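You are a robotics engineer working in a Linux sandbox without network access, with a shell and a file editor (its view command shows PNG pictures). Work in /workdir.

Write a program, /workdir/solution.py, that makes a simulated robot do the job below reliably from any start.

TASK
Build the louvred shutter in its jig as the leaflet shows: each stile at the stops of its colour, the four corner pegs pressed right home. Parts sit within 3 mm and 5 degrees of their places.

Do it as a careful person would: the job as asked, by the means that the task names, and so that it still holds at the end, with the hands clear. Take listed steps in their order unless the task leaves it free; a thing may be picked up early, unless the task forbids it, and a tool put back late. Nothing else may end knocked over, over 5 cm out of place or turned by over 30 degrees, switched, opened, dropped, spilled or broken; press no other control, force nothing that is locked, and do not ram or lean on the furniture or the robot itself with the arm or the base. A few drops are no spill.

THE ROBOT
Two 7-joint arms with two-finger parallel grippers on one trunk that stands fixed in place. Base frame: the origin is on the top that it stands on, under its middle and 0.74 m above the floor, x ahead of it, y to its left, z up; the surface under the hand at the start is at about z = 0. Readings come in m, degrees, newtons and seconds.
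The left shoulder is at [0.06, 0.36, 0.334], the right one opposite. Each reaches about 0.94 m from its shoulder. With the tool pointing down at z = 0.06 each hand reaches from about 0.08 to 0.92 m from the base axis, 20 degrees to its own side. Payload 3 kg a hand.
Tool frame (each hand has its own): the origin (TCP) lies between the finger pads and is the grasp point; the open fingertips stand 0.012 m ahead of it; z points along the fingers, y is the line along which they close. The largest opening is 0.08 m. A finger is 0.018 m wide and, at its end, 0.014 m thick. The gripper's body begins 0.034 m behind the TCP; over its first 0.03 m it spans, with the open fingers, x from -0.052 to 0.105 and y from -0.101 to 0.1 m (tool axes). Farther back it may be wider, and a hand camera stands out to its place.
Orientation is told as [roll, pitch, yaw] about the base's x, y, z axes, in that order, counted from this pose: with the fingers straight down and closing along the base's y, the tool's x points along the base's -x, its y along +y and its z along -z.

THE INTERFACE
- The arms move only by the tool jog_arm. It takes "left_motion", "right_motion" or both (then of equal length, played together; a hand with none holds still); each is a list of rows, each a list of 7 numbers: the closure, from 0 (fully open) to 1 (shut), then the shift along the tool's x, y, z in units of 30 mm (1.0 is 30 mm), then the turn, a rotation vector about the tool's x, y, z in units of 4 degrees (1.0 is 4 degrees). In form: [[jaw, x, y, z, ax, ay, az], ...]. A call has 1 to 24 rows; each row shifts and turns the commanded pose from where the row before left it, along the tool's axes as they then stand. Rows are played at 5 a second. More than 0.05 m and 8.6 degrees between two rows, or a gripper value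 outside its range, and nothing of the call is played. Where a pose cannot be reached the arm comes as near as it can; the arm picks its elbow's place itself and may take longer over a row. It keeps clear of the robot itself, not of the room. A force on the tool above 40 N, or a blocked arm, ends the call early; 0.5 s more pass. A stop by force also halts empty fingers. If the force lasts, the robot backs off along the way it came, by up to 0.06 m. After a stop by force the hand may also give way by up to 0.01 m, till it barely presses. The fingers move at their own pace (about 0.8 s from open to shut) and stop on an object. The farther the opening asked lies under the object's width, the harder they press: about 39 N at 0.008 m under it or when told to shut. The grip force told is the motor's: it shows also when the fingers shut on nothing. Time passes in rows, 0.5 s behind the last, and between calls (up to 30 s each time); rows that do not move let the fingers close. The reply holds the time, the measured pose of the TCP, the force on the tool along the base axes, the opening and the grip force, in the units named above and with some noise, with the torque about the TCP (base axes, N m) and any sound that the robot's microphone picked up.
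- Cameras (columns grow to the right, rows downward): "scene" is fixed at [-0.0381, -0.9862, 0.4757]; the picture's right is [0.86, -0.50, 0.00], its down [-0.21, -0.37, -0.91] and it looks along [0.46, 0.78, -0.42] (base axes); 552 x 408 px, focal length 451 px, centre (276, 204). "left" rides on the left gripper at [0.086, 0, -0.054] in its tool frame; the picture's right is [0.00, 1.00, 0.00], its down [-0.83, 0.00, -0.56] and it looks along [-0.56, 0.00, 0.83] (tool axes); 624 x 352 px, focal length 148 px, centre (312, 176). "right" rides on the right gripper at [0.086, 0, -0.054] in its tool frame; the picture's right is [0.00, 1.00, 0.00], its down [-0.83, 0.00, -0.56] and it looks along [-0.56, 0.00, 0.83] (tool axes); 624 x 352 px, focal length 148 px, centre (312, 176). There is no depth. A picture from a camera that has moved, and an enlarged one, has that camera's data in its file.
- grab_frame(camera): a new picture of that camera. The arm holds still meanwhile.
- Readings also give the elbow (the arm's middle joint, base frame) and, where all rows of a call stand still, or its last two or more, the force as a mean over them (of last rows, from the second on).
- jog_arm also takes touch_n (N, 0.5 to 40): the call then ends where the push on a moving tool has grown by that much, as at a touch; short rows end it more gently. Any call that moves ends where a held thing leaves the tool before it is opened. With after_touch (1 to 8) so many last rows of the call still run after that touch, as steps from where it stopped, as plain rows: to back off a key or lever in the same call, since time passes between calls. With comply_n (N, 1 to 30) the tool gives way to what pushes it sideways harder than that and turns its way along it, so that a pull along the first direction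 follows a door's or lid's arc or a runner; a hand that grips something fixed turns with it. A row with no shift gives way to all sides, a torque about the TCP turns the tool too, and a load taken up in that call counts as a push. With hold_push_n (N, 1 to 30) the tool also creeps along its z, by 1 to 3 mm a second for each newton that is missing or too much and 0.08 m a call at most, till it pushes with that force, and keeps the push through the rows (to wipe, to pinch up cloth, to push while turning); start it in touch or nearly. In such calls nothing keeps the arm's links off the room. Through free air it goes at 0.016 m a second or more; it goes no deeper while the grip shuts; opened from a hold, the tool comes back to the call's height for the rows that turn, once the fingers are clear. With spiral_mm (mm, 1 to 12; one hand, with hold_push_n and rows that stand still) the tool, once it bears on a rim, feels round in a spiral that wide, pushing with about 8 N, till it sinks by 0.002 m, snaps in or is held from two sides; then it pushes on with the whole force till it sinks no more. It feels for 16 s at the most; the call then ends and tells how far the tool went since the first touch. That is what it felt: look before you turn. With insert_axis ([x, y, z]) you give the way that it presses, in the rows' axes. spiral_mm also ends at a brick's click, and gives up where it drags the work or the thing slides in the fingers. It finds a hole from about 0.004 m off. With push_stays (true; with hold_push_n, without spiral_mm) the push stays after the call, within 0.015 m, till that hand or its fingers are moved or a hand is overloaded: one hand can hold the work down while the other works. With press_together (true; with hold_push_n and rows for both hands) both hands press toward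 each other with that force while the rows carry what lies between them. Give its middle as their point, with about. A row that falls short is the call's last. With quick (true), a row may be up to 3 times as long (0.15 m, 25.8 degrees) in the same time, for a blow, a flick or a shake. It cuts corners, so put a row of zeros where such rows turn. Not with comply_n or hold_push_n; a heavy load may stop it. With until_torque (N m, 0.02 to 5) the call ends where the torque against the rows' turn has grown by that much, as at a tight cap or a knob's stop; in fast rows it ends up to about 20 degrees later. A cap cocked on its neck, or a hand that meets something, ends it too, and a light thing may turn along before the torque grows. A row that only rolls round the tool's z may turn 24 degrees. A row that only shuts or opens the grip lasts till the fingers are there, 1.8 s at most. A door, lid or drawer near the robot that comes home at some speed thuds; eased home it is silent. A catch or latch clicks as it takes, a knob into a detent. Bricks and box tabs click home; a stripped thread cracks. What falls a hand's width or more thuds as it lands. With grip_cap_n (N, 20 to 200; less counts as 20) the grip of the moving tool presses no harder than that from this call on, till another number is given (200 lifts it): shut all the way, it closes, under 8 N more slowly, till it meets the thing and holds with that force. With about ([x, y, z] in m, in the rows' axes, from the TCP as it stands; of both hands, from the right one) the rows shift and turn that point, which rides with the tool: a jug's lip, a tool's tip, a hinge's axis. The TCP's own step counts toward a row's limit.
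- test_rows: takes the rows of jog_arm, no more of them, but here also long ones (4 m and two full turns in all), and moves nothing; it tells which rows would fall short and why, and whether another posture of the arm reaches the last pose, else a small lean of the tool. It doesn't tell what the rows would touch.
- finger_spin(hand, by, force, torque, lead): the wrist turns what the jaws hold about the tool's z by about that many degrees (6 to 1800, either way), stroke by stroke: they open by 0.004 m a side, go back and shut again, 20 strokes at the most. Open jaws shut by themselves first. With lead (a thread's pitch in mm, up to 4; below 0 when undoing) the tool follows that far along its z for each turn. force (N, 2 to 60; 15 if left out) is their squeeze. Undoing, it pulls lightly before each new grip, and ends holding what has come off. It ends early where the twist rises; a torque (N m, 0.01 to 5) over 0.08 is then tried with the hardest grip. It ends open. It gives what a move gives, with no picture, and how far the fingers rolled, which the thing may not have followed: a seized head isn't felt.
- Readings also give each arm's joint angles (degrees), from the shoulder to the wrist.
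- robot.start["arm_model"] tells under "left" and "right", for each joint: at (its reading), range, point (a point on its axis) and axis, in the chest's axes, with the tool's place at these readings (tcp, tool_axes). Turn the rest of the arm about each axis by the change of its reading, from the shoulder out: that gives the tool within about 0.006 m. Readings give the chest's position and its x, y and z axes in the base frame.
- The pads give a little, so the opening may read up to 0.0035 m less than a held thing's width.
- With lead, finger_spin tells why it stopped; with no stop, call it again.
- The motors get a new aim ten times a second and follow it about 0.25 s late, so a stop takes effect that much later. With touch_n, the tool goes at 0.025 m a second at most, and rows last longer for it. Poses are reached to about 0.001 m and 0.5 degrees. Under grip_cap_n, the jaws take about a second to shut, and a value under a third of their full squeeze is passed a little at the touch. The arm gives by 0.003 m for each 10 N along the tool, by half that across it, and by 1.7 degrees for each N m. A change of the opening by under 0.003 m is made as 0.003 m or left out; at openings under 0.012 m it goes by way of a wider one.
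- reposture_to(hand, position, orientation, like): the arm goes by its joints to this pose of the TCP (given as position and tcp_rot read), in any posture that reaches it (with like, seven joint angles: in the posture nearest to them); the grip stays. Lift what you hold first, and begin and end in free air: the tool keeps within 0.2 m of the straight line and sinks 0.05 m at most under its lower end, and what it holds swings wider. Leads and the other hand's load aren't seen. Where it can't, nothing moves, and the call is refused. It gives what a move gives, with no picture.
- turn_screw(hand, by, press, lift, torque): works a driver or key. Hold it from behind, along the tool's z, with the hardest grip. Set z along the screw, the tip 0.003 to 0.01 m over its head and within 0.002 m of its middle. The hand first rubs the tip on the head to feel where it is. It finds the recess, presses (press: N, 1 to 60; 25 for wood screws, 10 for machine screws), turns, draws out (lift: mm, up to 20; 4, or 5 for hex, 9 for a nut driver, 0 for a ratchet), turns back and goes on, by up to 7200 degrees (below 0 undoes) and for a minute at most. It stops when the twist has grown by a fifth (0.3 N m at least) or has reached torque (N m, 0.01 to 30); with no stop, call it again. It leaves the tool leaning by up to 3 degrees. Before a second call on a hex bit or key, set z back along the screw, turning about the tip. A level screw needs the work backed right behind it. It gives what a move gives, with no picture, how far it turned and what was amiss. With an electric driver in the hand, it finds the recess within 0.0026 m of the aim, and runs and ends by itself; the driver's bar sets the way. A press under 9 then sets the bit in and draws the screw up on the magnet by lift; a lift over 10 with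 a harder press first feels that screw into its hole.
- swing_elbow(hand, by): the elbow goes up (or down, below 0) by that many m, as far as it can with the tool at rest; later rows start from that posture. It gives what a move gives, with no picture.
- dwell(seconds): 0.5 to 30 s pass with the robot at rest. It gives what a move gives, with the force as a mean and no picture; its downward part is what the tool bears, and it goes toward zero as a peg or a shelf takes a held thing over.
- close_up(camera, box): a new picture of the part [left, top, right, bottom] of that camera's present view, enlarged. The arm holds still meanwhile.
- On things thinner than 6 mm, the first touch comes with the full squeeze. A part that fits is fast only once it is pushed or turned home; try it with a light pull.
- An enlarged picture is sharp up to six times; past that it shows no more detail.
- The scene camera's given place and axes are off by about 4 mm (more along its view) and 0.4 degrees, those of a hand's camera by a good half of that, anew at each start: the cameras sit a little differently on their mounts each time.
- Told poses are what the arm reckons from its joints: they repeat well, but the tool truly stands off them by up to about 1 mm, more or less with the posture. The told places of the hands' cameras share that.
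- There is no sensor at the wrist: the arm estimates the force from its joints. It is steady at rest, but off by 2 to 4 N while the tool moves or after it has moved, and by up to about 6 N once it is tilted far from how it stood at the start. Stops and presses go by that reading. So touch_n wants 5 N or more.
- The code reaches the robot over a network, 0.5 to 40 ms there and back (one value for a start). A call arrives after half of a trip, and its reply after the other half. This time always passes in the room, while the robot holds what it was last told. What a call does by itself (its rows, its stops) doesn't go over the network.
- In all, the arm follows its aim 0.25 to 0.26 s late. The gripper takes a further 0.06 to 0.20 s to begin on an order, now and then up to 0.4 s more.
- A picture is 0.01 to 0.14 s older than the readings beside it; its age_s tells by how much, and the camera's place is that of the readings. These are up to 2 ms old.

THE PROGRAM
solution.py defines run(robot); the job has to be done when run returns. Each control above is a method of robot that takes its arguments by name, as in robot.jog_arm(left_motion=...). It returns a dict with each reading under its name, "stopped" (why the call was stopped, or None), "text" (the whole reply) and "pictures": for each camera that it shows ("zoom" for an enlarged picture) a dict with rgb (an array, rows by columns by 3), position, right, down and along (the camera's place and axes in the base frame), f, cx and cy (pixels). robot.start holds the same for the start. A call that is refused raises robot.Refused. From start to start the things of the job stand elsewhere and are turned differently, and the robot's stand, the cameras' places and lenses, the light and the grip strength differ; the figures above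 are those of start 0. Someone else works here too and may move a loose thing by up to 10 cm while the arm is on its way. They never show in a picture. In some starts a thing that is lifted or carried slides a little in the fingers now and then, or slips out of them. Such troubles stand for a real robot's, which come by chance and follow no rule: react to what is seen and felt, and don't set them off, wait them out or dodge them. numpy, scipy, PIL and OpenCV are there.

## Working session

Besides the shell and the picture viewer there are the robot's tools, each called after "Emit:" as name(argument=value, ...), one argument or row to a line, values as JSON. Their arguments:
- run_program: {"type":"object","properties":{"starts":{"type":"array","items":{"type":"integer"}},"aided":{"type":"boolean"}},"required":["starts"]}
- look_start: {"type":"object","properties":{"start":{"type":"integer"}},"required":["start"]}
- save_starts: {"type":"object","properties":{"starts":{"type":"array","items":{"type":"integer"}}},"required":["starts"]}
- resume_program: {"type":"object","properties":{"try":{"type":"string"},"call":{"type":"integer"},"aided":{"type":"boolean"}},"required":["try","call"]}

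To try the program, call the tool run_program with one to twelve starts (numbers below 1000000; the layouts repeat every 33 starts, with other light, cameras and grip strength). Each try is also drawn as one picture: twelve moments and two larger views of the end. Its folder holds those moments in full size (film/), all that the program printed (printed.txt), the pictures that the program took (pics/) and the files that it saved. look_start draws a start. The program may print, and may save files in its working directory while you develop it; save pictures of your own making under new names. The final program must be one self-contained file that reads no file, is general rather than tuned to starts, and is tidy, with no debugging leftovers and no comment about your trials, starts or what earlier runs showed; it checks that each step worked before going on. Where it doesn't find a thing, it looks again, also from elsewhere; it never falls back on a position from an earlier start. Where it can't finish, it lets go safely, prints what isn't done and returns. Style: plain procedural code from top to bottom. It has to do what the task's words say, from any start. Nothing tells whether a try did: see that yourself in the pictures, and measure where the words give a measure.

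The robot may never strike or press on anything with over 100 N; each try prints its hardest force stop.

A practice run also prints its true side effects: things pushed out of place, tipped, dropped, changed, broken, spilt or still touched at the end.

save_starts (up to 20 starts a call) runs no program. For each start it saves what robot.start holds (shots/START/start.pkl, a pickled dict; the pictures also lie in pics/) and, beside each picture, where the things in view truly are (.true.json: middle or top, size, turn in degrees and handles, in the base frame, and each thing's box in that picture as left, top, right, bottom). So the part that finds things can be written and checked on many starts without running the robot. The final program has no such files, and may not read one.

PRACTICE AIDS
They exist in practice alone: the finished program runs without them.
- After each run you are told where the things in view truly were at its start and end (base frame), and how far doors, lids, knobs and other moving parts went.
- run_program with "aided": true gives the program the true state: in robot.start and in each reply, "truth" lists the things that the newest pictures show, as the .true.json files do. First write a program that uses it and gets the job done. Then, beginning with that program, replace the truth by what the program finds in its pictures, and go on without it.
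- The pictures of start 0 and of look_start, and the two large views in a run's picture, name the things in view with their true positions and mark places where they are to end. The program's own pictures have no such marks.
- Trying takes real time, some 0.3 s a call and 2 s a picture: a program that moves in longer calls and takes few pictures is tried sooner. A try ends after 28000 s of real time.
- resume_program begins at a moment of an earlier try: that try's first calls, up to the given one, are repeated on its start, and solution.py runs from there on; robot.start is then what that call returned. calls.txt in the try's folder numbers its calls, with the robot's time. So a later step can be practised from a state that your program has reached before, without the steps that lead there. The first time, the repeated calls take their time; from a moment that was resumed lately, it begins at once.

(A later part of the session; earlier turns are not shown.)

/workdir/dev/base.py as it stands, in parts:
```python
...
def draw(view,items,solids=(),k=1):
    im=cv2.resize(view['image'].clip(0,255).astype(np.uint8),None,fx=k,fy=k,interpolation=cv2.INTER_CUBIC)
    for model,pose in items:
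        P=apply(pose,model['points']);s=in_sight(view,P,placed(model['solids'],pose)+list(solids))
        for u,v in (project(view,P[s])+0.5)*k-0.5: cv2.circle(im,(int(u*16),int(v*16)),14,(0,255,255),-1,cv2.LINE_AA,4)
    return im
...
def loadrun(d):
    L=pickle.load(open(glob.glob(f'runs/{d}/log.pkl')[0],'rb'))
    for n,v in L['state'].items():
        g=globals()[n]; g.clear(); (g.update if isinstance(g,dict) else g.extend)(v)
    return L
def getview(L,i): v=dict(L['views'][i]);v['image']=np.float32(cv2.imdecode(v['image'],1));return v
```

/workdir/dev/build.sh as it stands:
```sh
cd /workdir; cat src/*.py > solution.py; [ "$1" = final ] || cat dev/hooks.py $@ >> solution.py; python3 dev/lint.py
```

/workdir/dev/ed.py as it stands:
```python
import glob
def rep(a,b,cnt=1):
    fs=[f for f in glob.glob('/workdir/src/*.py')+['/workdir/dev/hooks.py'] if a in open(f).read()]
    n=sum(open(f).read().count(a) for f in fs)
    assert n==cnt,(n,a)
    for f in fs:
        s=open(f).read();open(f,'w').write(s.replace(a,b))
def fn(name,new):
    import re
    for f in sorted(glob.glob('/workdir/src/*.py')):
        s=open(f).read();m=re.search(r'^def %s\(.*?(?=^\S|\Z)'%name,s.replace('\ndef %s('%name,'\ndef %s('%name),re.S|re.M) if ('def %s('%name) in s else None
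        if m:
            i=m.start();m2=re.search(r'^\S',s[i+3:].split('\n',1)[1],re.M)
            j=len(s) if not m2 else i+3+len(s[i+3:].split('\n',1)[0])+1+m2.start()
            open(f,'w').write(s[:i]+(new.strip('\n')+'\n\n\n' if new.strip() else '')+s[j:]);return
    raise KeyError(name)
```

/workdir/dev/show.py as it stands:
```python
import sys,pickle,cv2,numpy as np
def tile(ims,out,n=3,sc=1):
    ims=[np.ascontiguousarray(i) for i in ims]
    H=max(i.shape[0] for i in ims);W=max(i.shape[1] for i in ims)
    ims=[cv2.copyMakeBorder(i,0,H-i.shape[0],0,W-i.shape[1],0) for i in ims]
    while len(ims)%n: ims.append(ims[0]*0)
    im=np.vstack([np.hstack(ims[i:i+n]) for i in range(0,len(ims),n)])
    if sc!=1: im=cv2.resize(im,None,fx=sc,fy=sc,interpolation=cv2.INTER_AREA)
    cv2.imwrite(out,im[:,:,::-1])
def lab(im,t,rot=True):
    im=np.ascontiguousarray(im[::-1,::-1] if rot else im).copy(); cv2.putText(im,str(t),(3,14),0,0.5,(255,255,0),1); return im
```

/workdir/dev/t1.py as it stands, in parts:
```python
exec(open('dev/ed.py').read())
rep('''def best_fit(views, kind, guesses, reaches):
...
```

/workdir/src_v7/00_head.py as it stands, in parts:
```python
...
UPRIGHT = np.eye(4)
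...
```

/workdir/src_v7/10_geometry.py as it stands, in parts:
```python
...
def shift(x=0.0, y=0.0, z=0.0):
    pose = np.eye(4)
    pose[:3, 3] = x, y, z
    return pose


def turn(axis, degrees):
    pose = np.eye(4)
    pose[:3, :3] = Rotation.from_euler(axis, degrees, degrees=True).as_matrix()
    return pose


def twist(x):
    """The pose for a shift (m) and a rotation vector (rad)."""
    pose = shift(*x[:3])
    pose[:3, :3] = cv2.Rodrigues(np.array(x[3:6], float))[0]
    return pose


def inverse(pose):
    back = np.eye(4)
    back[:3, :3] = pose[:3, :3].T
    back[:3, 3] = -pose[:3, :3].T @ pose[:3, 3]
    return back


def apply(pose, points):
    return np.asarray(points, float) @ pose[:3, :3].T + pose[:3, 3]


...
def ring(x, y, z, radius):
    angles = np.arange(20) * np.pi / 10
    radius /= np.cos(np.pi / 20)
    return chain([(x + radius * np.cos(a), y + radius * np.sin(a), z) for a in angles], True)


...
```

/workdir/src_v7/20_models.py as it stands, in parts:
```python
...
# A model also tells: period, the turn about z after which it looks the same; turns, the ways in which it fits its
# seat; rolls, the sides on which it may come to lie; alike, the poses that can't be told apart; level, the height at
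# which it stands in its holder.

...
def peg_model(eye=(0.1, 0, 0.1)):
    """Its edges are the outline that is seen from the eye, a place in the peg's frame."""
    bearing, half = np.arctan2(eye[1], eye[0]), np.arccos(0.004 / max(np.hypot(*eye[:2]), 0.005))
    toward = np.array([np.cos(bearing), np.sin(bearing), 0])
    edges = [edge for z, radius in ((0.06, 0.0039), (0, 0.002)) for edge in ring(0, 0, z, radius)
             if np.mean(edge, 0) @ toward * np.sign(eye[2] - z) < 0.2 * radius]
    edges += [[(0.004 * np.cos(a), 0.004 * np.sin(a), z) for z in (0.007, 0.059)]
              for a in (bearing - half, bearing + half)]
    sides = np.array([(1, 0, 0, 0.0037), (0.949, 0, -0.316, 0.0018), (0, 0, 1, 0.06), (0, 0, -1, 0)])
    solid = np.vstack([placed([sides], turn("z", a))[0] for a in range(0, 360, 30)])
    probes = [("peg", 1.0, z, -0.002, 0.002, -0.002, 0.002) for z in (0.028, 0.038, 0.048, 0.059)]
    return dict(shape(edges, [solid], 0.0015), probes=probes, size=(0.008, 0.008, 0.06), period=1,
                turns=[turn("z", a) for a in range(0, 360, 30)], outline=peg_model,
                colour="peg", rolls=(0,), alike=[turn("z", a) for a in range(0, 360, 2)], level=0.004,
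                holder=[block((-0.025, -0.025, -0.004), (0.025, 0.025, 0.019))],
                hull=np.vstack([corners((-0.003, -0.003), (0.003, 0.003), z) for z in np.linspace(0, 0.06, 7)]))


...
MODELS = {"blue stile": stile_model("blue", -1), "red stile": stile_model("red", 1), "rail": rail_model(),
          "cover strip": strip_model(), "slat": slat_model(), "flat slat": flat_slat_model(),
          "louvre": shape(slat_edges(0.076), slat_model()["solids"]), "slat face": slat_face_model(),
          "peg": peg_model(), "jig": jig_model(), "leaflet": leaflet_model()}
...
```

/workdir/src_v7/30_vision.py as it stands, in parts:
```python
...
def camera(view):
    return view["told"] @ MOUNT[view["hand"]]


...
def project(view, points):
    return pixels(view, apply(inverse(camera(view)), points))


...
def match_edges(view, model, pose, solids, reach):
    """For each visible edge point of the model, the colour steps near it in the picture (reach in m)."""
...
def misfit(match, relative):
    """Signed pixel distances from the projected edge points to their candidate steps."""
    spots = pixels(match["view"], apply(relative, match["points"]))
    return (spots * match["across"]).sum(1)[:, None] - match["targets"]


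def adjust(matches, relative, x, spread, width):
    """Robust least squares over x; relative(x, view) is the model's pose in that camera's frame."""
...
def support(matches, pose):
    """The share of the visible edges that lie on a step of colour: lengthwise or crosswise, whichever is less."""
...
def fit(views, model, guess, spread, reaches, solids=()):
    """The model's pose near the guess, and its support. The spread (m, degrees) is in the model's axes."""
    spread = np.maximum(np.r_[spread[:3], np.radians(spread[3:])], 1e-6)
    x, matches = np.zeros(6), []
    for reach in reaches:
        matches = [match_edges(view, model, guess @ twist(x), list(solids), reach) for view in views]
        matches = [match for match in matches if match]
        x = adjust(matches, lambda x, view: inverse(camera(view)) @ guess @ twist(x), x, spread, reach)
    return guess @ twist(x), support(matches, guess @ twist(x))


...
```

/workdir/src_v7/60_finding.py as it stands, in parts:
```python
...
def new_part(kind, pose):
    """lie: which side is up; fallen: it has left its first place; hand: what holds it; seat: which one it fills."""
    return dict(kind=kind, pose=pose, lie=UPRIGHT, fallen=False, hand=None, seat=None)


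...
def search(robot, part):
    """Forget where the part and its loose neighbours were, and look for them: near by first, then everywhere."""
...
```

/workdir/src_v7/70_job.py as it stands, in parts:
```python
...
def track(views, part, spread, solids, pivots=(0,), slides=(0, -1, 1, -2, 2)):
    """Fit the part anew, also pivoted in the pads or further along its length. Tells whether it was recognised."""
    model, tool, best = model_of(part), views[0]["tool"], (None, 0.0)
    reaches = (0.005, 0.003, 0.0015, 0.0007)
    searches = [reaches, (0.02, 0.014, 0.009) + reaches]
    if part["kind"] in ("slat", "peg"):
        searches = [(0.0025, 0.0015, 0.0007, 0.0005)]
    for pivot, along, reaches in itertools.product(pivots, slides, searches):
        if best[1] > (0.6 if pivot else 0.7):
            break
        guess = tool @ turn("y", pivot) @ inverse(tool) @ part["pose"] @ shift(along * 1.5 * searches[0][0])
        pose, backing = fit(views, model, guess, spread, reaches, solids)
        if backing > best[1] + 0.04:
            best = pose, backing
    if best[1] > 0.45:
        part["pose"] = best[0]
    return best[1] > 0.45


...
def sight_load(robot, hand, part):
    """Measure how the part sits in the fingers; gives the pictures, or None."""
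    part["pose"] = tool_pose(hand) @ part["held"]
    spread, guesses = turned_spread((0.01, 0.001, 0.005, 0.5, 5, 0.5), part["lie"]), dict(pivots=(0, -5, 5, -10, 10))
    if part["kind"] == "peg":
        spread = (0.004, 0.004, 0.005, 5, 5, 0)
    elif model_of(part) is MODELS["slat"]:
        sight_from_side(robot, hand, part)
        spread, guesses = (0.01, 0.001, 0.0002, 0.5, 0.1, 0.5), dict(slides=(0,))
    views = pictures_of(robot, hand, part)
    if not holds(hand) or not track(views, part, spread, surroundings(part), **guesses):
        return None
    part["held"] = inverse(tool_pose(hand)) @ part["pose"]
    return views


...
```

View /workdir/v/a.png

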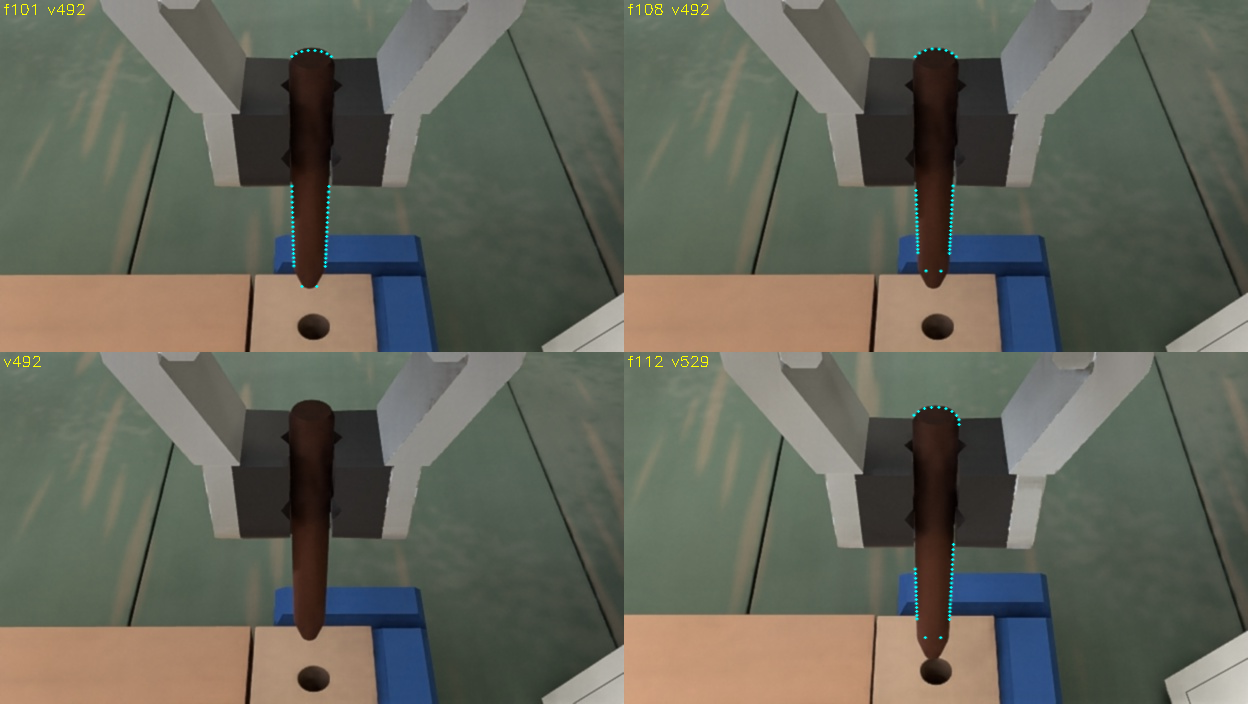

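```bash
cd /workdir && sed -n '/^def peg_model/,/^def jig_model/p' src/20_models.py | tail -8; python3 - <<'EOF'
exec(open('dev/ed.py').read())
rep('''    bearing, half = np.arctan2(eye[1], eye[0]), np.arccos(0.004 / max(np.hypot(*eye[:2]), 0.005))
    toward = np.array([np.cos(bearing), np.sin(bearing), 0])
    edges = [edge for z, radius in ((0.06, 0.0039), (0, 0.002)) for edge in ring(0, 0, z, radius)
             if np.mean(edge, 0) @ toward * np.sign(eye[2] - z) < 0.2 * radius]
    edges += [[(0.004 * np.cos(a), 0.004 * np.sin(a), z) for z in (0.007, 0.059)]
              for a in (bearing - half, bearing + half)]
''','''    bearing, distance = np.arctan2(eye[1], eye[0]), max(np.hypot(*eye[:2]), 0.005)
    toward = np.array([np.cos(bearing), np.sin(bearing), 0])
    edges = [edge for z, radius in ((0.06, 0.0039), (0, 0.002)) for edge in ring(0, 0, z, radius)
             if np.mean(edge, 0) @ toward * np.sign((eye[2] - z) * (z - 0.03)) < 0.2 * radius]
    for ends, slope in ((((0.004, 0.007), (0.004, 0.059)), 0), (((0.002, 0), (0.004, 0.006)), 1 / 3)):
        half = np.arccos(np.clip((ends[0][0] + slope * eye[2]) / distance, -1, 1))
        edges += [[(r * np.cos(a), r * np.sin(a), z) for r, z in ends] for a in (bearing - half, bearing + half)]
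''')
rep('''    x, matches = np.zeros(6), []
    for reach in reaches:
        matches = [match_edges(view, model, guess @ twist(x), list(solids), reach) for view in views]
        matches = [match for match in matches if match]
        x = adjust(matches, lambda x, view: inverse(camera(view)) @ guess @ twist(x), x, spread, reach)
    return guess @ twist(x), support(matches, guess @ twist(x))
''','''    x, matches, hinge = np.zeros(6), [], model.get("hinge", 0.0)

    def pose(x):
        return guess @ shift(z=hinge) @ twist(x) @ shift(z=-hinge)

    for reach in reaches:
        matches = [match_edges(view, model, pose(x), list(solids), reach) for view in views]
        matches = [match for match in matches if match]
        x = adjust(matches, lambda x, view: inverse(camera(view)) @ pose(x), x, spread, reach)
    return pose(x), support(matches, pose(x))
''')
rep('outline=peg_model,','outline=peg_model, hinge=0.051,')
EOF
cat > dev/pg.py <<'EOF'
# refit held pegs: first fit after each '>place ... peg'
exec(open('dev/base.py').read())
import re,sys
ims=[]
for d in [x for a in sys.argv[1:] for x in sorted(glob.glob(f'runs/{a}*'))]:
    L=loadrun(d[5:]);T=open(d+'/out.txt').read().split('\n');out=[]
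    for i,l in enumerate(T):
        if '>place' in l and 'peg' in l:
            m=re.search(r'fit#(\d+) peg',' '.join(T[i+1:i+4]))
            if not m: continue
            ids,name,guess,spread,reaches,solids,P=L['fits'][int(m.group(1))];v=getview(L,ids[0])
            p,s=fit([v],MODELS['peg'],guess,(.0004,.0004,.005,5,5,0),reaches,solids)
            R=v['tool'][:3,:3].T;tip=R@(p[:3,3]-guess[:3,3])*1000;top=R@(apply(p,(0,0,.051))-apply(guess,(0,0,.051)))*1000
            out.append('%.1f %.1f %.1f|%.1f|%.2f'%(*tip,top[0],s))
            ims.append(lab(draw(v,[(peg_model(apply(inverse(p),camera(v)[:3,3])),p)],solids,2)[:,424:824],d[-2:]))
    print(d[-7:],'   '.join(out))
tile(ims[::5][:10],'v/a.png',5,0.75)
EOF
python3 dev/pg.py 034
```

```text
    return dict(shape(edges, [solid], 0.0015), probes=probes, size=(0.008, 0.008, 0.06), period=1,
                turns=[turn("z", a) for a in range(0, 360, 30)], outline=peg_model,
                colour="peg", rolls=(0,), alike=[turn("z", a) for a in range(0, 360, 2)], level=0.004,
                holder=[block((-0.025, -0.025, -0.004), (0.025, 0.025, 0.019))],
                hull=np.vstack([corners((-0.003, -0.003), (0.003, 0.003), z) for z in np.linspace(0, 0.06, 7)]))


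def jig_model():
start35 -1.0 0.1 0.4|-0.1|0.74   -0.6 0.3 -0.6|0.1|1.00   -1.3 -0.0 -0.4|-0.1|0.78   -0.5 0.1 0.1|-0.1|1.00
start40 -0.6 0.1 -0.0|-0.0|0.75   -0.5 0.0 -0.6|0.0|0.97   -0.2 -0.3 -0.5|0.2|0.78   -0.4 -0.0 -0.4|0.0|1.00
start43 -1.3 0.2 -0.1|-0.1|0.65   1.2 0.4 -0.7|0.6|1.00   -0.9 -0.1 0.1|-0.0|0.97   -0.5 0.1 -0.7|0.1|1.00
start46 -0.8 0.1 0.6|-0.0|0.75   -0.6 -0.2 0.3|-0.1|1.00   -0.8 0.0 0.5|-0.0|0.83   -0.5 -0.2 0.6|-0.3|1.00
start48 -1.1 -1.0 0.7|-0.1|0.77   -0.8 -0.6 -0.1|-0.1|0.98   -0.8 -0.5 -0.3|-0.1|0.98   -0.3 -0.7 -0.2|-0.0|0.98
start49 -1.4 0.3 0.5|-0.1|0.74   -0.9 0.2 0.6|-0.2|0.98   -1.3 0.1 0.4|-0.1|0.74   -0.6 0.5 -0.4|0.0|0.95
start54 -0.9 0.3 0.6|-0.1|0.78   -0.4 -0.0 0.1|-0.1|1.00   -1.0 0.4 0.1|-0.1|0.87   -0.7 0.4 -0.2|-0.1|1.00
start55 -1.2 -0.3 0.1|-0.1|0.74   -0.5 -0.2 0.4|-0.2|0.97   -0.8 0.4 0.7|-0.0|0.79   -0.5 -0.3 0.4|-0.2|1.00
start56 -1.6 0.1 0.6|-0.1|0.83   3.0 0.4 -0.5|0.5|1.00   -1.0 -0.0 -0.0|-0.1|1.00   5.8 0.6 0.4|-0.0|0.76   -3.2 -0.1 0.3|-0.2|1.00   -0.8 0.2 -0.3|-0.1|1.00
start57 -0.9 -0.2 0.1|-0.0|0.83   -0.7 0.0 -0.1|-0.0|1.00   -1.1 0.2 0.0|-0.0|0.83   -0.1 -0.1 0.1|-0.1|0.50
start58 -1.2 0.5 0.3|-0.1|0.78   -0.8 1.0 -0.7|0.1|0.96   -1.3 0.4 0.4|-0.1|0.74   -0.5 0.4 -0.5|0.0|1.00
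start59 -1.2 0.0 0.5|-0.1|0.79   -0.7 -0.3 -0.1|-0.0|0.96   -0.8 -0.2 0.9|-0.0|0.79   0.0 -0.2 -0.3|0.0|0.48
```

View /workdir/v/a.png

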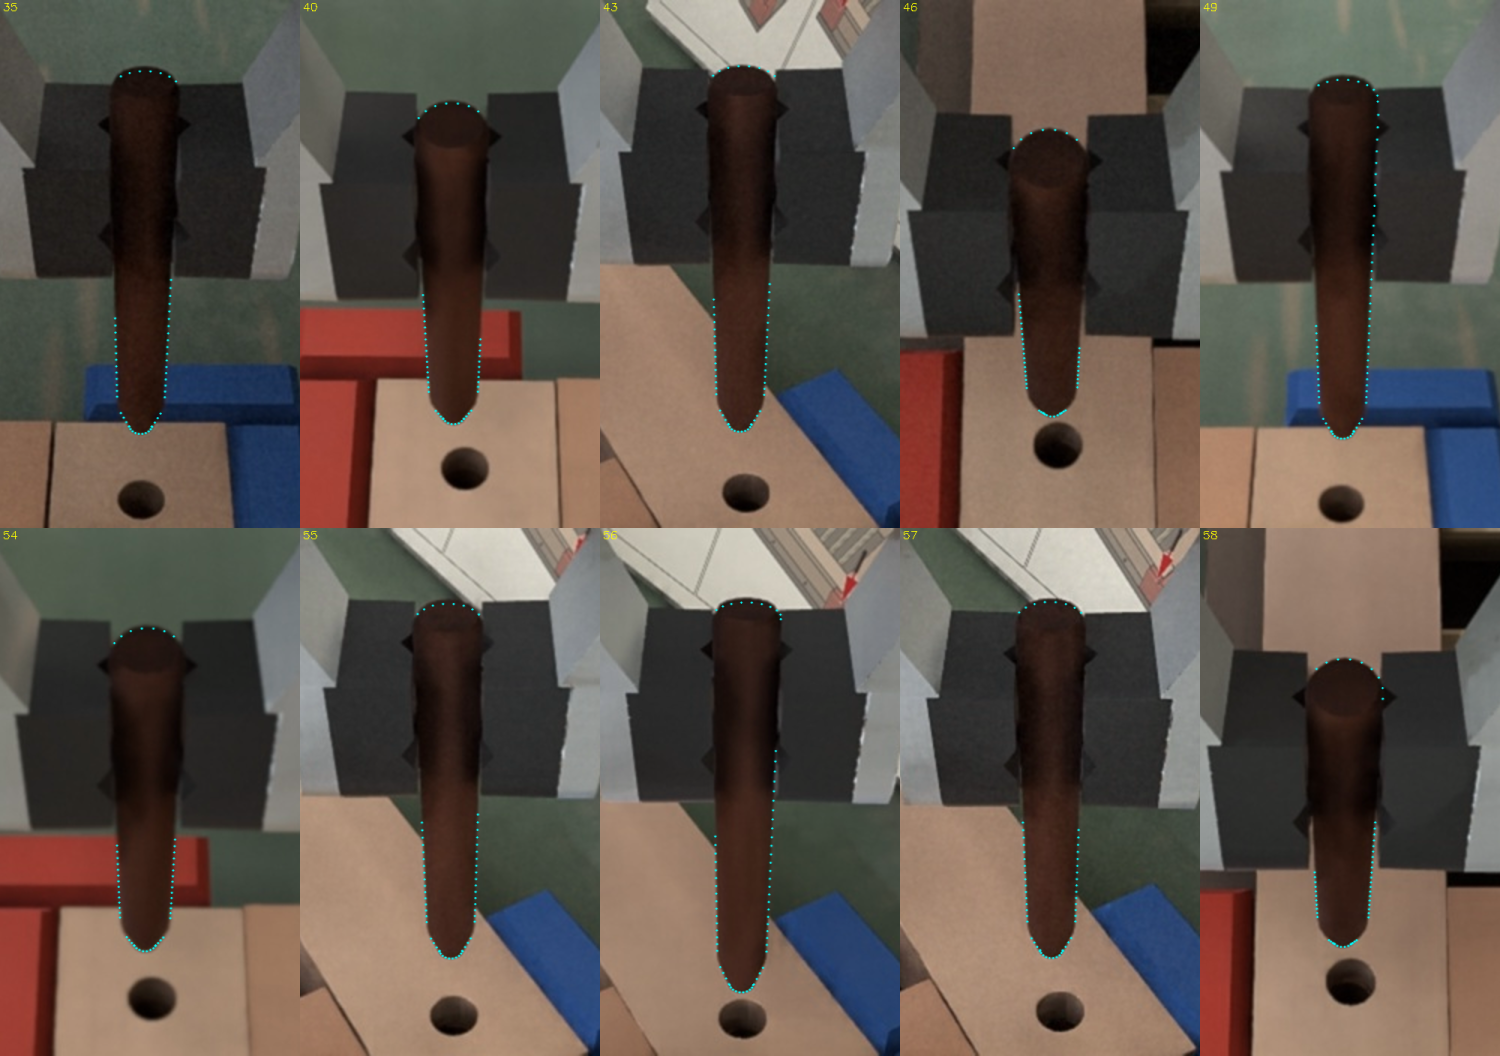

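```bash
cd /workdir && for r in 0.00392 0.00385; do sed -i -E "s/\(\(\(\([0-9.]+, 0.007\), \([0-9.]+, 0.059\)\), 0\), \(\(\(0.002, 0\), \([0-9.]+, 0.006/(((($r, 0.007), ($r, 0.059)), 0), (((0.002, 0), ($r, 0.006/" src/20_models.py; grep "for ends" src/20_models.py; python3 dev/pg.py 034_start4 034_start5[6789]; done
```

```text
    for ends, slope in ((((0.00392, 0.007), (0.00392, 0.059)), 0), (((0.002, 0), (0.00392, 0.006)), 1 / 3)):
start40 -0.6 0.1 -0.1|0.0|0.75   -0.4 0.0 -0.6|0.1|1.00   -0.0 -0.3 -0.6|0.3|0.79   -0.2 -0.0 -0.5|0.1|1.00
start43 -1.2 0.2 -0.1|-0.0|0.70   1.4 0.4 -0.7|0.7|1.00   -0.8 -0.1 -0.0|0.0|1.00   -0.4 0.1 -0.8|0.2|1.00
start46 -0.7 0.1 0.6|0.0|0.79   -0.5 -0.2 0.2|-0.1|0.97   -0.7 0.0 0.5|0.0|0.83   -0.3 -0.1 0.5|-0.2|1.00
start48 -1.1 -1.0 0.7|-0.0|0.77   -0.8 -0.5 -0.0|-0.1|0.87   -0.8 -0.5 -0.3|-0.1|0.98   -0.2 -0.7 -0.3|0.0|0.96
start49 -1.4 0.3 0.5|-0.0|0.65   -0.7 0.2 0.4|-0.1|1.00   -1.2 0.1 0.4|-0.0|0.79   -0.6 0.4 -0.4|-0.0|0.95
start56 -1.5 0.1 0.6|-0.0|0.83   3.1 0.4 -0.6|0.5|0.96   -0.9 -0.0 -0.1|-0.0|1.00   6.0 0.6 0.2|0.1|0.79   -3.1 -0.1 0.1|-0.2|1.00   -0.7 0.3 -0.4|0.0|0.98
start57 -0.8 -0.2 0.1|0.0|0.83   -0.6 0.0 -0.2|0.0|1.00   -1.0 0.2 -0.0|0.0|0.83   0.1 -0.1 0.1|-0.0|0.55
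start58 -1.2 0.5 0.3|0.0|0.74   -0.8 1.0 -0.7|0.1|0.96   -0.9 0.4 -0.1|-0.0|0.94   -0.4 0.5 -0.5|0.1|1.00
start59 -1.1 -0.0 0.5|0.0|0.83   -0.6 -0.3 -0.2|0.0|1.00   -0.7 -0.1 0.8|0.0|0.83   0.1 -0.2 -0.2|0.0|0.55
    for ends, slope in ((((0.00385, 0.007), (0.00385, 0.059)), 0), (((0.002, 0), (0.00385, 0.006)), 1 / 3)):
start40 -0.5 0.1 -0.1|0.1|0.75   -0.4 0.0 -0.7|0.2|1.00   0.1 -0.3 -0.7|0.4|0.80   -0.1 -0.0 -0.5|0.3|1.00
start43 -1.2 0.2 -0.1|0.0|0.70   1.3 0.3 -0.7|0.7|1.00   -0.7 -0.1 -0.1|0.1|1.00   -0.3 0.0 -0.8|0.3|1.00
start46 -0.6 0.1 0.5|0.1|0.79   -0.4 -0.2 0.1|0.0|0.97   -0.6 0.0 0.4|0.1|0.83   -0.2 -0.1 0.5|-0.1|1.00
start48 -1.1 -1.0 0.7|0.0|0.77   -0.8 -0.5 0.0|-0.0|0.87   -0.7 -0.5 -0.4|0.0|0.96   -0.2 -0.7 -0.3|0.1|0.93
start49 -1.4 0.3 0.5|0.0|0.65   -0.6 0.3 0.3|-0.0|0.95   -1.1 0.1 0.2|0.0|0.79   -0.5 0.4 -0.4|0.1|0.95
start56 -1.4 0.1 0.5|0.1|0.83   3.1 0.3 -0.5|0.5|0.58   -0.8 -0.0 -0.2|0.1|1.00   6.2 0.6 0.1|0.1|0.79   -2.9 -0.1 0.0|-0.2|1.00   -0.6 0.3 -0.4|0.1|0.98
start57 -0.7 -0.2 0.1|0.1|0.83   -0.5 -0.0 -0.2|0.1|1.00   -0.9 0.2 -0.1|0.1|0.88   0.3 -0.1 -0.0|0.1|0.55
start58 -1.2 0.5 0.4|0.0|0.74   -0.6 1.0 -0.9|0.2|0.93   -0.8 0.5 -0.1|0.0|0.91   -0.3 0.5 -0.6|0.3|1.00
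start59 -1.1 -0.0 0.4|0.1|0.83   -0.6 -0.3 -0.2|0.1|1.00   -0.6 -0.1 0.8|0.0|0.79   0.3 -0.2 -0.3|0.2|0.55
```

```bash
cd /workdir && r=0.00395; sed -i -E "s/\(\(\(\([0-9.]+, 0.007\), \([0-9.]+, 0.059\)\), 0\), \(\(\(0.002, 0\), \([0-9.]+, 0.006/(((($r, 0.007), ($r, 0.059)), 0), (((0.002, 0), ($r, 0.006/" src/20_models.py; python3 - <<'EOF'
s=open('dev/pg.py').read()
s=s.replace("ims.append(lab(draw(v,[(peg_model(apply(inverse(p),camera(v)[:3,3])),p)],solids,2)[:,424:824],d[-2:]))","""im=draw(v,[(peg_model(apply(inverse(p),camera(v)[:3,3])),p)],solids,4);cs=[]
            for z in (.06,.002):
                u,w=(project(v,apply(p,(0,0,z)))*4).astype(int);cs.append(im[w-90:w+90,u-120:u+120])
            ims.append(lab(np.vstack(cs[::-1]),d[-2:]))""").replace("ims[::5][:10],'v/a.png',5,0.75","ims[:8],'v/a.png',4,1")
open('dev/pg.py','w').write(s)
EOF
python3 dev/pg.py 034_start57 034_start49
```

```text
start57 -0.8 -0.2 0.1|0.0|0.83   -0.6 0.0 -0.2|0.0|1.00   -1.0 0.2 -0.0|-0.0|0.83   0.1 -0.1 0.1|-0.1|0.55
start49 -1.4 0.3 0.5|-0.1|0.70   -0.9 0.2 0.6|-0.2|0.98   -1.3 0.1 0.4|-0.0|0.79   -0.6 0.4 -0.4|-0.0|0.95
```

View /workdir/v/a.png

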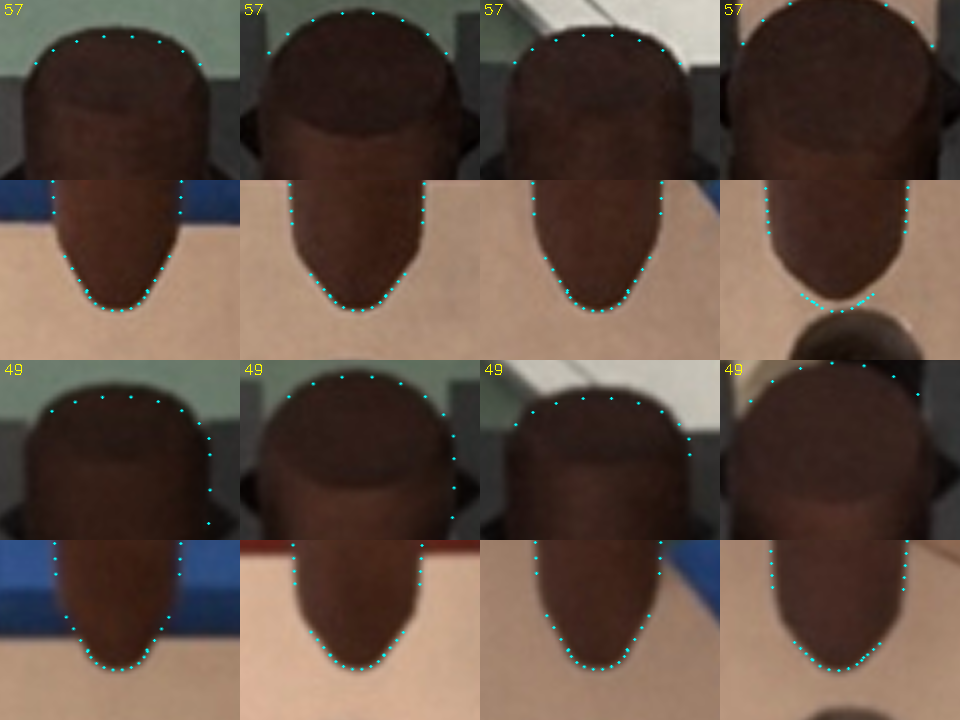

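```bash
cd /workdir && python3 - <<'EOF'
exec(open('dev/ed.py').read())
rep("((((0.00395, 0.007), (0.00395, 0.059)), 0), (((0.002, 0), (0.00395, 0.006)), 1 / 3))","((((0.004, 0.006), (0.004, 0.059)), 0), (((0.002, 0), (0.004, 0.005)), 0.4))")
rep("(0.949, 0, -0.316, 0.0018)","(0.928, 0, -0.371, 0.0016)")
EOF
python3 dev/pg.py 034
```

```text
start35 -1.0 0.1 0.5|-0.0|0.70   -0.6 0.3 -0.6|0.1|1.00   -1.3 -0.0 -0.4|-0.1|0.78   -0.4 0.1 0.1|-0.1|1.00
start40 -0.7 0.1 -0.0|-0.0|0.83   -0.5 0.0 -0.6|0.0|1.00   -0.5 -0.3 -0.9|0.2|0.84   -0.4 -0.0 -0.3|-0.0|0.79
start43 -1.4 0.2 -0.1|-0.1|0.83   1.2 0.4 -0.7|0.6|0.77   -0.9 -0.1 0.0|-0.1|0.96   -0.5 0.1 -0.7|0.1|1.00
start46 -0.9 0.1 0.6|-0.1|0.83   -0.6 -0.2 0.3|-0.1|1.00   -0.8 0.0 0.5|-0.0|0.83   -0.4 -0.2 0.6|-0.3|1.00
start48 -1.2 -1.0 0.7|-0.1|0.73   -0.8 -0.6 -0.1|-0.1|0.96   -0.9 -0.5 -0.3|-0.1|0.95   -0.3 -0.7 -0.2|-0.0|0.83
start49 -1.4 0.3 0.5|-0.1|0.65   -0.9 0.2 0.6|-0.2|0.98   -1.4 0.1 0.4|-0.1|0.70   -0.6 0.5 -0.4|-0.0|0.95
start54 -0.9 0.3 0.6|-0.1|0.70   -0.4 -0.0 0.1|-0.1|1.00   -1.0 0.4 0.1|-0.1|0.78   -0.6 0.3 -0.2|-0.1|0.80
start55 -1.2 -0.4 0.1|-0.1|0.70   -0.5 -0.2 0.4|-0.2|1.00   -0.9 0.4 0.7|-0.0|0.79   -0.5 -0.3 0.4|-0.2|1.00
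start56 -1.6 0.1 0.6|-0.1|0.79   2.9 0.4 -0.5|0.5|0.96   -1.0 -0.0 -0.0|-0.1|1.00   5.6 0.6 0.4|-0.0|0.76   -3.4 -0.1 0.3|-0.2|0.95   -0.8 0.2 -0.3|-0.1|1.00
start57 -0.9 -0.2 0.2|-0.0|0.83   -0.7 0.0 -0.1|-0.0|1.00   -1.1 0.2 0.0|-0.0|0.83   -0.5 -0.1 -0.2|-0.1|0.79
start58 -1.2 0.5 0.3|-0.1|0.70   -0.8 1.0 -0.7|0.1|0.96   -1.3 0.4 0.4|-0.1|0.74   -0.5 0.4 -0.5|0.0|1.00
start59 -1.3 -0.0 0.5|-0.1|0.79   -0.7 -0.3 -0.1|-0.0|1.00   -0.8 -0.2 0.8|-0.0|0.79   -0.6 -0.2 -0.6|0.1|0.77
```

```bash
cd /workdir && python3 - <<'EOF'
exec(open('dev/ed.py').read())
rep('''    for pivot, along, reaches in itertools.product(pivots, slides, searches):''','''    axis = np.argmax(MODELS[part["kind"]]["size"])
    step = np.eye(3)[axis] * min(1.5 * searches[0][0], spread[axis])
    for pivot, along, reaches in itertools.product(pivots, slides, searches):''')
rep('shift(along * 1.5 * searches[0][0])','shift(*along * step)')
rep('''        spread = (0.004, 0.004, 0.005, 5, 5, 0)''','''        spread = [0.0004 if part["lie"] is UPRIGHT else 0.004] * 2 + [0.005, 5, 5, 0]''')
rep('''level, the height at
# which it stands in its holder.''','''level, the height at
# which it stands in its holder; hinge, the height about which a fit tilts it.''')
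EOF
sh dev/build.sh
cat > dev/pg2.py <<'EOF'
exec(open('dev/base.py').read())
import re,sys
for d in [x for a in sys.argv[1:] for x in sorted(glob.glob(f'runs/{a}*'))]:
    L=loadrun(d[5:]);T=open(d+'/out.txt').read().split('\n')
    for i,l in enumerate(T):
        if '>place' in l and 'peg' in l:
            m=re.search(r'fit#(\d+) peg',' '.join(T[i+1:i+4]))
            if not m: continue
            ids,name,guess,spread,reaches,solids,P=L['fits'][int(m.group(1))];v=getview(L,ids[0]);out=[]
            for dz,pv in((0,0),(.003,0),(.008,0),(0,4),(0,-7),(.005,5),(-.003,0)):
                part=new_part('peg',v['tool']@turn('y',pv)@inverse(v['tool'])@guess@shift(z=dz))
                ok=track([v],part,[.0004,.0004,.005,5,5,0],solids,pivots=(0,-5,5,-10,10));p=part['pose']
                tip=v['tool'][:3,:3].T@(p[:3,3]-guess[:3,3])*1000
                out.append('%4.1f %4.1f'%(tip[0],tip[2]) if ok else '   none  ')
            print(d[-2:],' | '.join(out))
EOF
python3 dev/pg2.py 034_start4[069] 034_start5[67]
```

```text
undefined [] unused []
40 -0.7 -0.0 | -0.7 -0.0 | -0.6 -0.2 | -0.7 -0.0 | -0.8 -0.0 | -0.7 -0.1 | -0.8  0.1
40 -0.5 -0.6 | -0.5 -0.6 |  1.5 -2.9 |  1.4 -2.8 | -5.1  4.7 | -0.5 -0.6 | -0.5 -0.6
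40 -0.5 -0.9 | -0.5 -1.0 | -0.5 -1.0 |  1.4  0.6 | -1.2 -1.2 |  1.5  0.5 | -0.5 -0.8
40 -0.4 -0.3 | -0.3 -0.4 |  3.0 -3.9 | -0.2 -0.5 | -1.9 -1.2 |  2.9 -3.7 | -0.4 -0.3
46 -0.9  0.6 | -0.9  0.6 | -0.8  0.5 | -0.8  0.6 | -0.9  0.6 |  1.2 -2.0 | -0.9  0.7
46 -0.6  0.3 | -0.6  0.2 |  1.7 -2.3 |  4.3 -5.3 | -4.7  5.0 |  4.9 -5.9 | -0.6  0.3
46 -0.8  0.5 | -0.8  0.5 |  2.4 -3.6 | -0.8  0.5 | -1.1  0.6 | -0.8  0.5 | -0.9  0.6
46 -0.4  0.6 | -0.4  0.6 |  2.0 -1.9 | -0.3  0.5 | -2.2 -0.3 |  2.2 -2.1 | -0.4  0.6
49 -5.1  4.9 | -1.2  0.1 | -0.9 -0.2 | -1.4  0.4 | -5.2  5.1 | -1.4  0.4 | -5.0  4.8
49 -0.9  0.6 | -0.9  0.6 |  0.1 -0.6 | -0.8  0.5 | -1.1  0.8 | -0.8  0.5 | -0.9  0.6
49 -1.4  0.4 | -1.4  0.4 | -1.4  0.4 | -1.3  0.4 | -1.4  0.4 | -1.3  0.3 | -1.4  0.4
49 -0.6 -0.4 | -0.6 -0.4 |  3.0 -4.1 |  2.8 -3.9 | -6.3  5.7 |  2.8 -3.8 | -0.7 -0.3
56 -1.6  0.6 | -1.6  0.6 | -1.6  0.5 | -1.6  0.6 | -1.7  0.7 | -1.6  0.5 | -1.7  0.7
56  2.9 -0.5 |  3.0 -0.6 |  8.1 -6.1 |  2.9 -0.4 |  3.0 -0.5 |  7.8 -5.7 | -2.3  5.4
56 -1.0 -0.0 | -1.0  0.0 |  0.3 -1.4 | -1.1  0.1 | -1.2  0.1 | -1.0 -0.0 | -1.1  0.1
56  5.6  0.4 |  5.6  0.3 |  5.6  0.4 |  5.7  0.3 |  2.2  5.2 |  5.8  0.3 |  5.6  0.5
56 -3.4  0.3 | -3.4  0.3 | -3.4  0.3 | -3.3  0.2 | -3.6  0.4 | -3.2  0.2 | -3.4  0.3
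56 -0.8 -0.3 | -0.8 -0.3 | -0.7 -0.3 |  1.7  0.9 | -2.7 -1.3 |  1.7  0.8 | -0.8 -0.3
57 -0.9  0.2 | -0.9  0.1 | -0.2 -0.8 | -0.7 -0.1 | -1.0  0.2 | -0.9  0.1 | -0.8 -0.1
57 -0.7 -0.1 | -0.7 -0.1 |  1.2 -2.2 | -0.7 -0.1 | -4.9  4.7 |  2.9 -4.2 | -0.8 -0.0
57 -1.1  0.0 | -1.1 -0.0 |  2.6 -4.8 | -1.1  0.0 | -1.1  0.0 |  2.4 -4.5 | -1.2  0.1
57 -0.5 -0.2 | -0.5 -0.3 |  2.2 -3.1 |  2.2 -3.0 | -1.9 -1.1 |  2.3 -3.2 | -0.6 -0.2
```

```bash
cd /workdir && python3 - <<'EOF'
exec(open('dev/ed.py').read())
rep('''    bearing, distance = np.arctan2(eye[1], eye[0]), max(np.hypot(*eye[:2]), 0.005)
''','''    bearing, half = np.arctan2(eye[1], eye[0]), np.arccos(0.004 / max(np.hypot(*eye[:2]), 0.005))
''')
rep('''    for ends, slope in ((((0.004, 0.006), (0.004, 0.059)), 0), (((0.002, 0), (0.004, 0.005)), 0.4)):
        half = np.arccos(np.clip((ends[0][0] + slope * eye[2]) / distance, -1, 1))
        edges += [[(r * np.cos(a), r * np.sin(a), z) for r, z in ends] for a in (bearing - half, bearing + half)]
''','''    edges += [[(0.004 * np.cos(a), 0.004 * np.sin(a), z) for z in (0.007, 0.059)]
              for a in (bearing - half, bearing + half)]
''')
EOF
python3 dev/pg.py 034;python3 dev/pg2.py 034_start4[069] 034_start5[67]
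```

```text
start35 -1.0 0.1 0.5|-0.0|0.60   -0.6 0.3 -0.6|0.1|1.00   -1.2 -0.0 -0.4|-0.1|0.67   -0.4 0.1 0.1|-0.1|1.00
start40 -0.6 0.1 -0.0|-0.0|0.75   -0.5 0.0 -0.6|0.0|1.00   -0.5 -0.3 -0.9|0.2|1.00   -0.4 -0.0 -0.3|-0.0|1.00
start43 -1.3 0.2 -0.1|-0.1|0.60   1.2 0.4 -0.7|0.6|1.00   -0.9 -0.1 0.1|-0.0|0.97   -0.5 0.1 -0.7|0.1|1.00
start46 -0.8 0.1 0.6|-0.0|0.69   -0.5 -0.2 0.3|-0.1|1.00   -0.7 0.0 0.5|-0.0|0.75   -0.4 -0.2 0.6|-0.3|1.00
start48 -1.1 -1.0 0.7|-0.1|0.64   -0.8 -0.6 -0.0|-0.1|0.98   -0.8 -0.5 -0.3|-0.1|0.98   -0.3 -0.7 -0.2|-0.0|0.98
start49 -1.4 0.3 0.5|-0.1|0.60   -0.9 0.2 0.6|-0.2|0.98   -1.3 0.1 0.4|-0.1|0.60   -0.6 0.5 -0.4|-0.0|0.93
start54 -0.8 0.3 0.6|-0.1|0.67   -0.3 -0.0 0.1|-0.1|1.00   -1.0 0.4 0.1|-0.1|0.73   -0.6 0.3 -0.2|-0.1|1.00
start55 -1.1 -0.3 0.1|-0.1|0.60   -0.5 -0.2 0.4|-0.2|1.00   -0.8 0.4 0.7|-0.0|0.69   -0.5 -0.3 0.4|-0.2|1.00
start56 -1.6 0.1 0.6|-0.1|0.69   3.0 0.4 -0.5|0.5|1.00   -0.9 -0.0 -0.0|-0.1|1.00   5.9 0.6 0.3|-0.0|0.65   -0.7 -0.1 -0.2|-0.2|0.47   -0.8 0.2 -0.3|-0.1|1.00
start57 -0.9 -0.2 0.1|-0.0|0.75   -0.6 0.0 -0.1|-0.0|1.00   -1.0 0.2 0.0|-0.0|0.75   -0.1 -0.1 0.1|-0.1|0.79
start58 -1.2 0.6 0.3|-0.1|0.60   -0.8 1.0 -0.7|0.1|0.96   -1.3 0.4 0.4|-0.1|0.60   -0.5 0.4 -0.5|0.0|1.00
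start59 -1.2 -0.0 0.5|-0.1|0.69   -0.7 -0.3 -0.1|-0.0|0.96   -0.7 -0.2 0.9|-0.0|0.69   0.1 -0.3 -0.2|0.0|0.79
40 -0.6 -0.0 | -0.6 -0.0 | -0.6 -0.1 | -0.6 -0.0 | -0.7 -0.0 | -0.6 -0.1 | -0.6 -0.0
40 -0.5 -0.6 | -0.5 -0.6 | -0.5 -0.6 |  1.5 -2.8 | -5.0  4.7 | -0.4 -0.6 | -0.5 -0.6
40 -0.5 -0.9 | -0.5 -1.0 | -0.6 -1.1 |  1.4  0.7 | -1.3 -1.3 |  1.5  0.6 | -0.5 -0.8
40 -0.4 -0.3 | -0.3 -0.4 | -0.4 -0.3 |  1.1  0.4 | -1.9 -1.3 |  1.1  0.3 |  1.0  0.5
46 -0.8  0.6 | -0.8  0.6 | -0.4  0.2 | -0.8  0.6 | -0.9  0.7 | -0.8  0.6 | -0.8  0.7
46 -0.5  0.3 | -0.5  0.3 | -0.5  0.3 | -0.6  0.3 | -4.7  5.1 | -0.5  0.3 | -0.6  0.3
46 -0.7  0.5 | -0.7  0.5 |  4.9 -6.6 | -0.7  0.5 | -0.8  0.6 | -0.7  0.5 | -0.7  0.5
46 -0.4  0.6 | -0.4  0.6 | -0.4  0.6 |  0.6  1.0 | -2.2 -0.3 |  0.7  0.9 |  0.4  1.1
49 -1.4  0.4 | -1.3  0.3 | -1.1  0.1 | -1.4  0.4 | -1.4  0.4 | -1.4  0.4 | -1.4  0.4
49 -0.9  0.6 | -0.9  0.6 | -0.8  0.6 | -0.8  0.5 | -1.0  0.8 | -0.7  0.5 | -0.9  0.6
49 -1.3  0.4 | -1.0 -0.0 | -1.2  0.3 | -1.3  0.4 | -1.3  0.4 | -1.3  0.4 | -1.3  0.4
49 -0.6 -0.4 | -0.6 -0.3 |  3.2 -4.4 |  2.8 -3.9 | -6.3  5.7 |  3.0 -4.1 | -0.6 -0.4
56 -1.5  0.6 | -1.5  0.6 | -1.5  0.5 | -1.5  0.6 | -1.6  0.7 | -1.5  0.5 | -1.5  0.6
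56  3.0 -0.5 |  3.1 -0.6 |  3.0 -0.5 |  3.6 -0.2 |  3.0 -0.5 |  3.7 -0.2 |  3.0 -0.5
56 -0.9 -0.0 | -1.0  0.1 | -1.0  0.0 | -0.9 -0.0 | -3.6 -1.0 | -0.9 -0.1 | -1.0  0.1
56  5.9  0.3 |  5.9  0.4 |  5.9  0.3 |  5.9  0.3 |  5.8  0.4 |  5.9  0.3 |  5.8  0.5
56 -4.3  1.9 | -3.2  0.2 | -3.2  0.2 | -0.4 -0.5 | -3.3  0.4 | -3.1  0.1 | -3.2  0.3
56 -0.8 -0.3 | -0.8 -0.3 | -0.7 -0.3 |  1.6  0.8 | -2.8 -1.3 |  1.6  0.7 |  1.4  0.9
57 -0.9  0.1 | -0.6 -0.2 | -0.6 -0.1 |  2.1 -3.6 | -1.0  0.2 |  2.2 -3.6 | -0.7 -0.1
57 -0.6 -0.1 | -0.7 -0.1 | -0.7 -0.1 | -0.6 -0.1 | -4.8  4.7 |  3.0 -4.2 | -0.7 -0.0
57 -1.0  0.0 | -1.0  0.0 | -1.0  0.0 | -1.1  0.0 | -1.1  0.0 | -1.1  0.0 | -1.1  0.1
57 -0.1  0.1 | -0.5 -0.3 | -0.5 -0.2 |  2.2 -3.0 | -1.9 -1.1 | -0.5 -0.2 | -0.5 -0.2
```

```bash
cd /workdir && cat > dev/pg3.py <<'EOF'
exec(open('dev/base.py').read())
L=loadrun('034_start56');ids,name,guess,spread,reaches,solids,P=L['fits'][101];v=getview(L,ids[0])
p,s=fit([v],MODELS['peg'],guess,(.0004,.0004,.005,5,5,0),reaches,solids)
m=match_edges(v,MODELS['peg'],p,list(solids),0.001);e=misfit(m,inverse(camera(v))@p)
for i in list(range(16))+list(range(16,len(e),5)): print(m['points'][i]*1000,e[i].clip(-99,99),m['weight'][i],m['crosswise'][i],m['across'][i],round(m['scale'][i]/1000,1))
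EOF
python3 dev/pg3.py
```

```text
[ 3.85  0.61 60.  ] [  2.84 -99.   -99.  ] [0.1  0.02 0.02] True [-0.09 -1.  ] 5.8
[ 3.47  1.77 60.  ] [  2.37 -99.   -99.  ] [0.1  0.02 0.02] True [-0.27 -0.96] 5.8
[ 2.76  2.76 60.  ] [  1.24 -99.   -99.  ] [0.1  0.02 0.02] True [-0.49 -0.87] 5.8
[ 1.77  3.47 60.  ] [ -0.29 -99.   -99.  ] [1.  0.2 0.2] True [-0.73 -0.68] 5.8
[ 1.77 -3.47 60.  ] [  0.19 -99.   -99.  ] [1.   0.35 0.2 ] True [ 0.73 -0.68] 5.8
[ 2.76 -2.76 60.  ] [  1.78 -99.   -99.  ] [0.1  0.02 0.02] True [ 0.49 -0.87] 5.8
[ 3.47 -1.77 60.  ] [  2.67 -99.   -99.  ] [0.1  0.02 0.02] True [ 0.28 -0.96] 5.8
[ 3.85 -0.61 60.  ] [  2.88 -99.   -99.  ] [0.1  0.02 0.02] True [ 0.09 -1.  ] 5.8
[-0.31  1.98  0.  ] [  0.71 -99.   -99.  ] [1.  0.2 0.2] False [-0.98  0.19] 3.8
[-0.91  1.78  0.  ] [  0.19 -99.   -99.  ] [1.  0.2 0.2] True [-0.84  0.54] 3.8
[-1.41  1.41  0.  ] [  0.06 -99.   -99.  ] [1.  0.2 0.2] True [-0.62  0.78] 3.8
[-1.78  0.91  0.  ] [ -0.04 -99.   -99.  ] [1.  0.2 0.2] True [-0.38  0.93] 3.8
[-1.98  0.31  0.  ] [ -0.01 -99.   -99.  ] [1.  0.2 0.2] True [-0.13  0.99] 3.8
[-1.98 -0.31  0.  ] [ -0.01 -99.   -99.  ] [1.  0.2 0.2] True [0.12 0.99] 3.8
[-1.78 -0.91  0.  ] [ -0.03 -99.   -99.  ] [1.  0.2 0.2] True [0.38 0.93] 3.8
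[-1.41 -1.41  0.  ] [  0.02 -99.   -99.  ] [1.  0.2 0.2] True [0.62 0.78] 3.8
[-0.91 -1.78  0.  ] [  0.12 -99.   -99.  ] [1.  0.2 0.2] True [0.85 0.53] 3.8
[-0.14  4.   12.2 ] [  0.51 -99.   -99.  ] [1.  0.2 0.2] False [ 1.   -0.03] 4.1
[-0.14  4.   19.63] [  0.34 -99.   -99.  ] [1.  0.2 0.2] False [ 1.   -0.03] 4.3
[-0.14  4.   27.06] [  0.2 -99.  -99. ] [1.  0.2 0.2] False [ 1.   -0.03] 4.5
[-0.22 -3.99 10.71] [ -0.21 -99.   -99.  ] [1.  0.2 0.2] False [1.   0.05] 4.1
[-0.22 -3.99 18.14] [ -0.19 -99.   -99.  ] [1.  0.2 0.2] False [1.   0.05] 4.3
[-0.22 -3.99 25.57] [ -0.19 -99.   -99.  ] [1.  0.2 0.2] False [1.   0.05] 4.5
[-0.22 -3.99 33.  ] [ -0.3 -99.  -99. ] [1.   0.52 0.2 ] False [1.   0.05] 4.7
```

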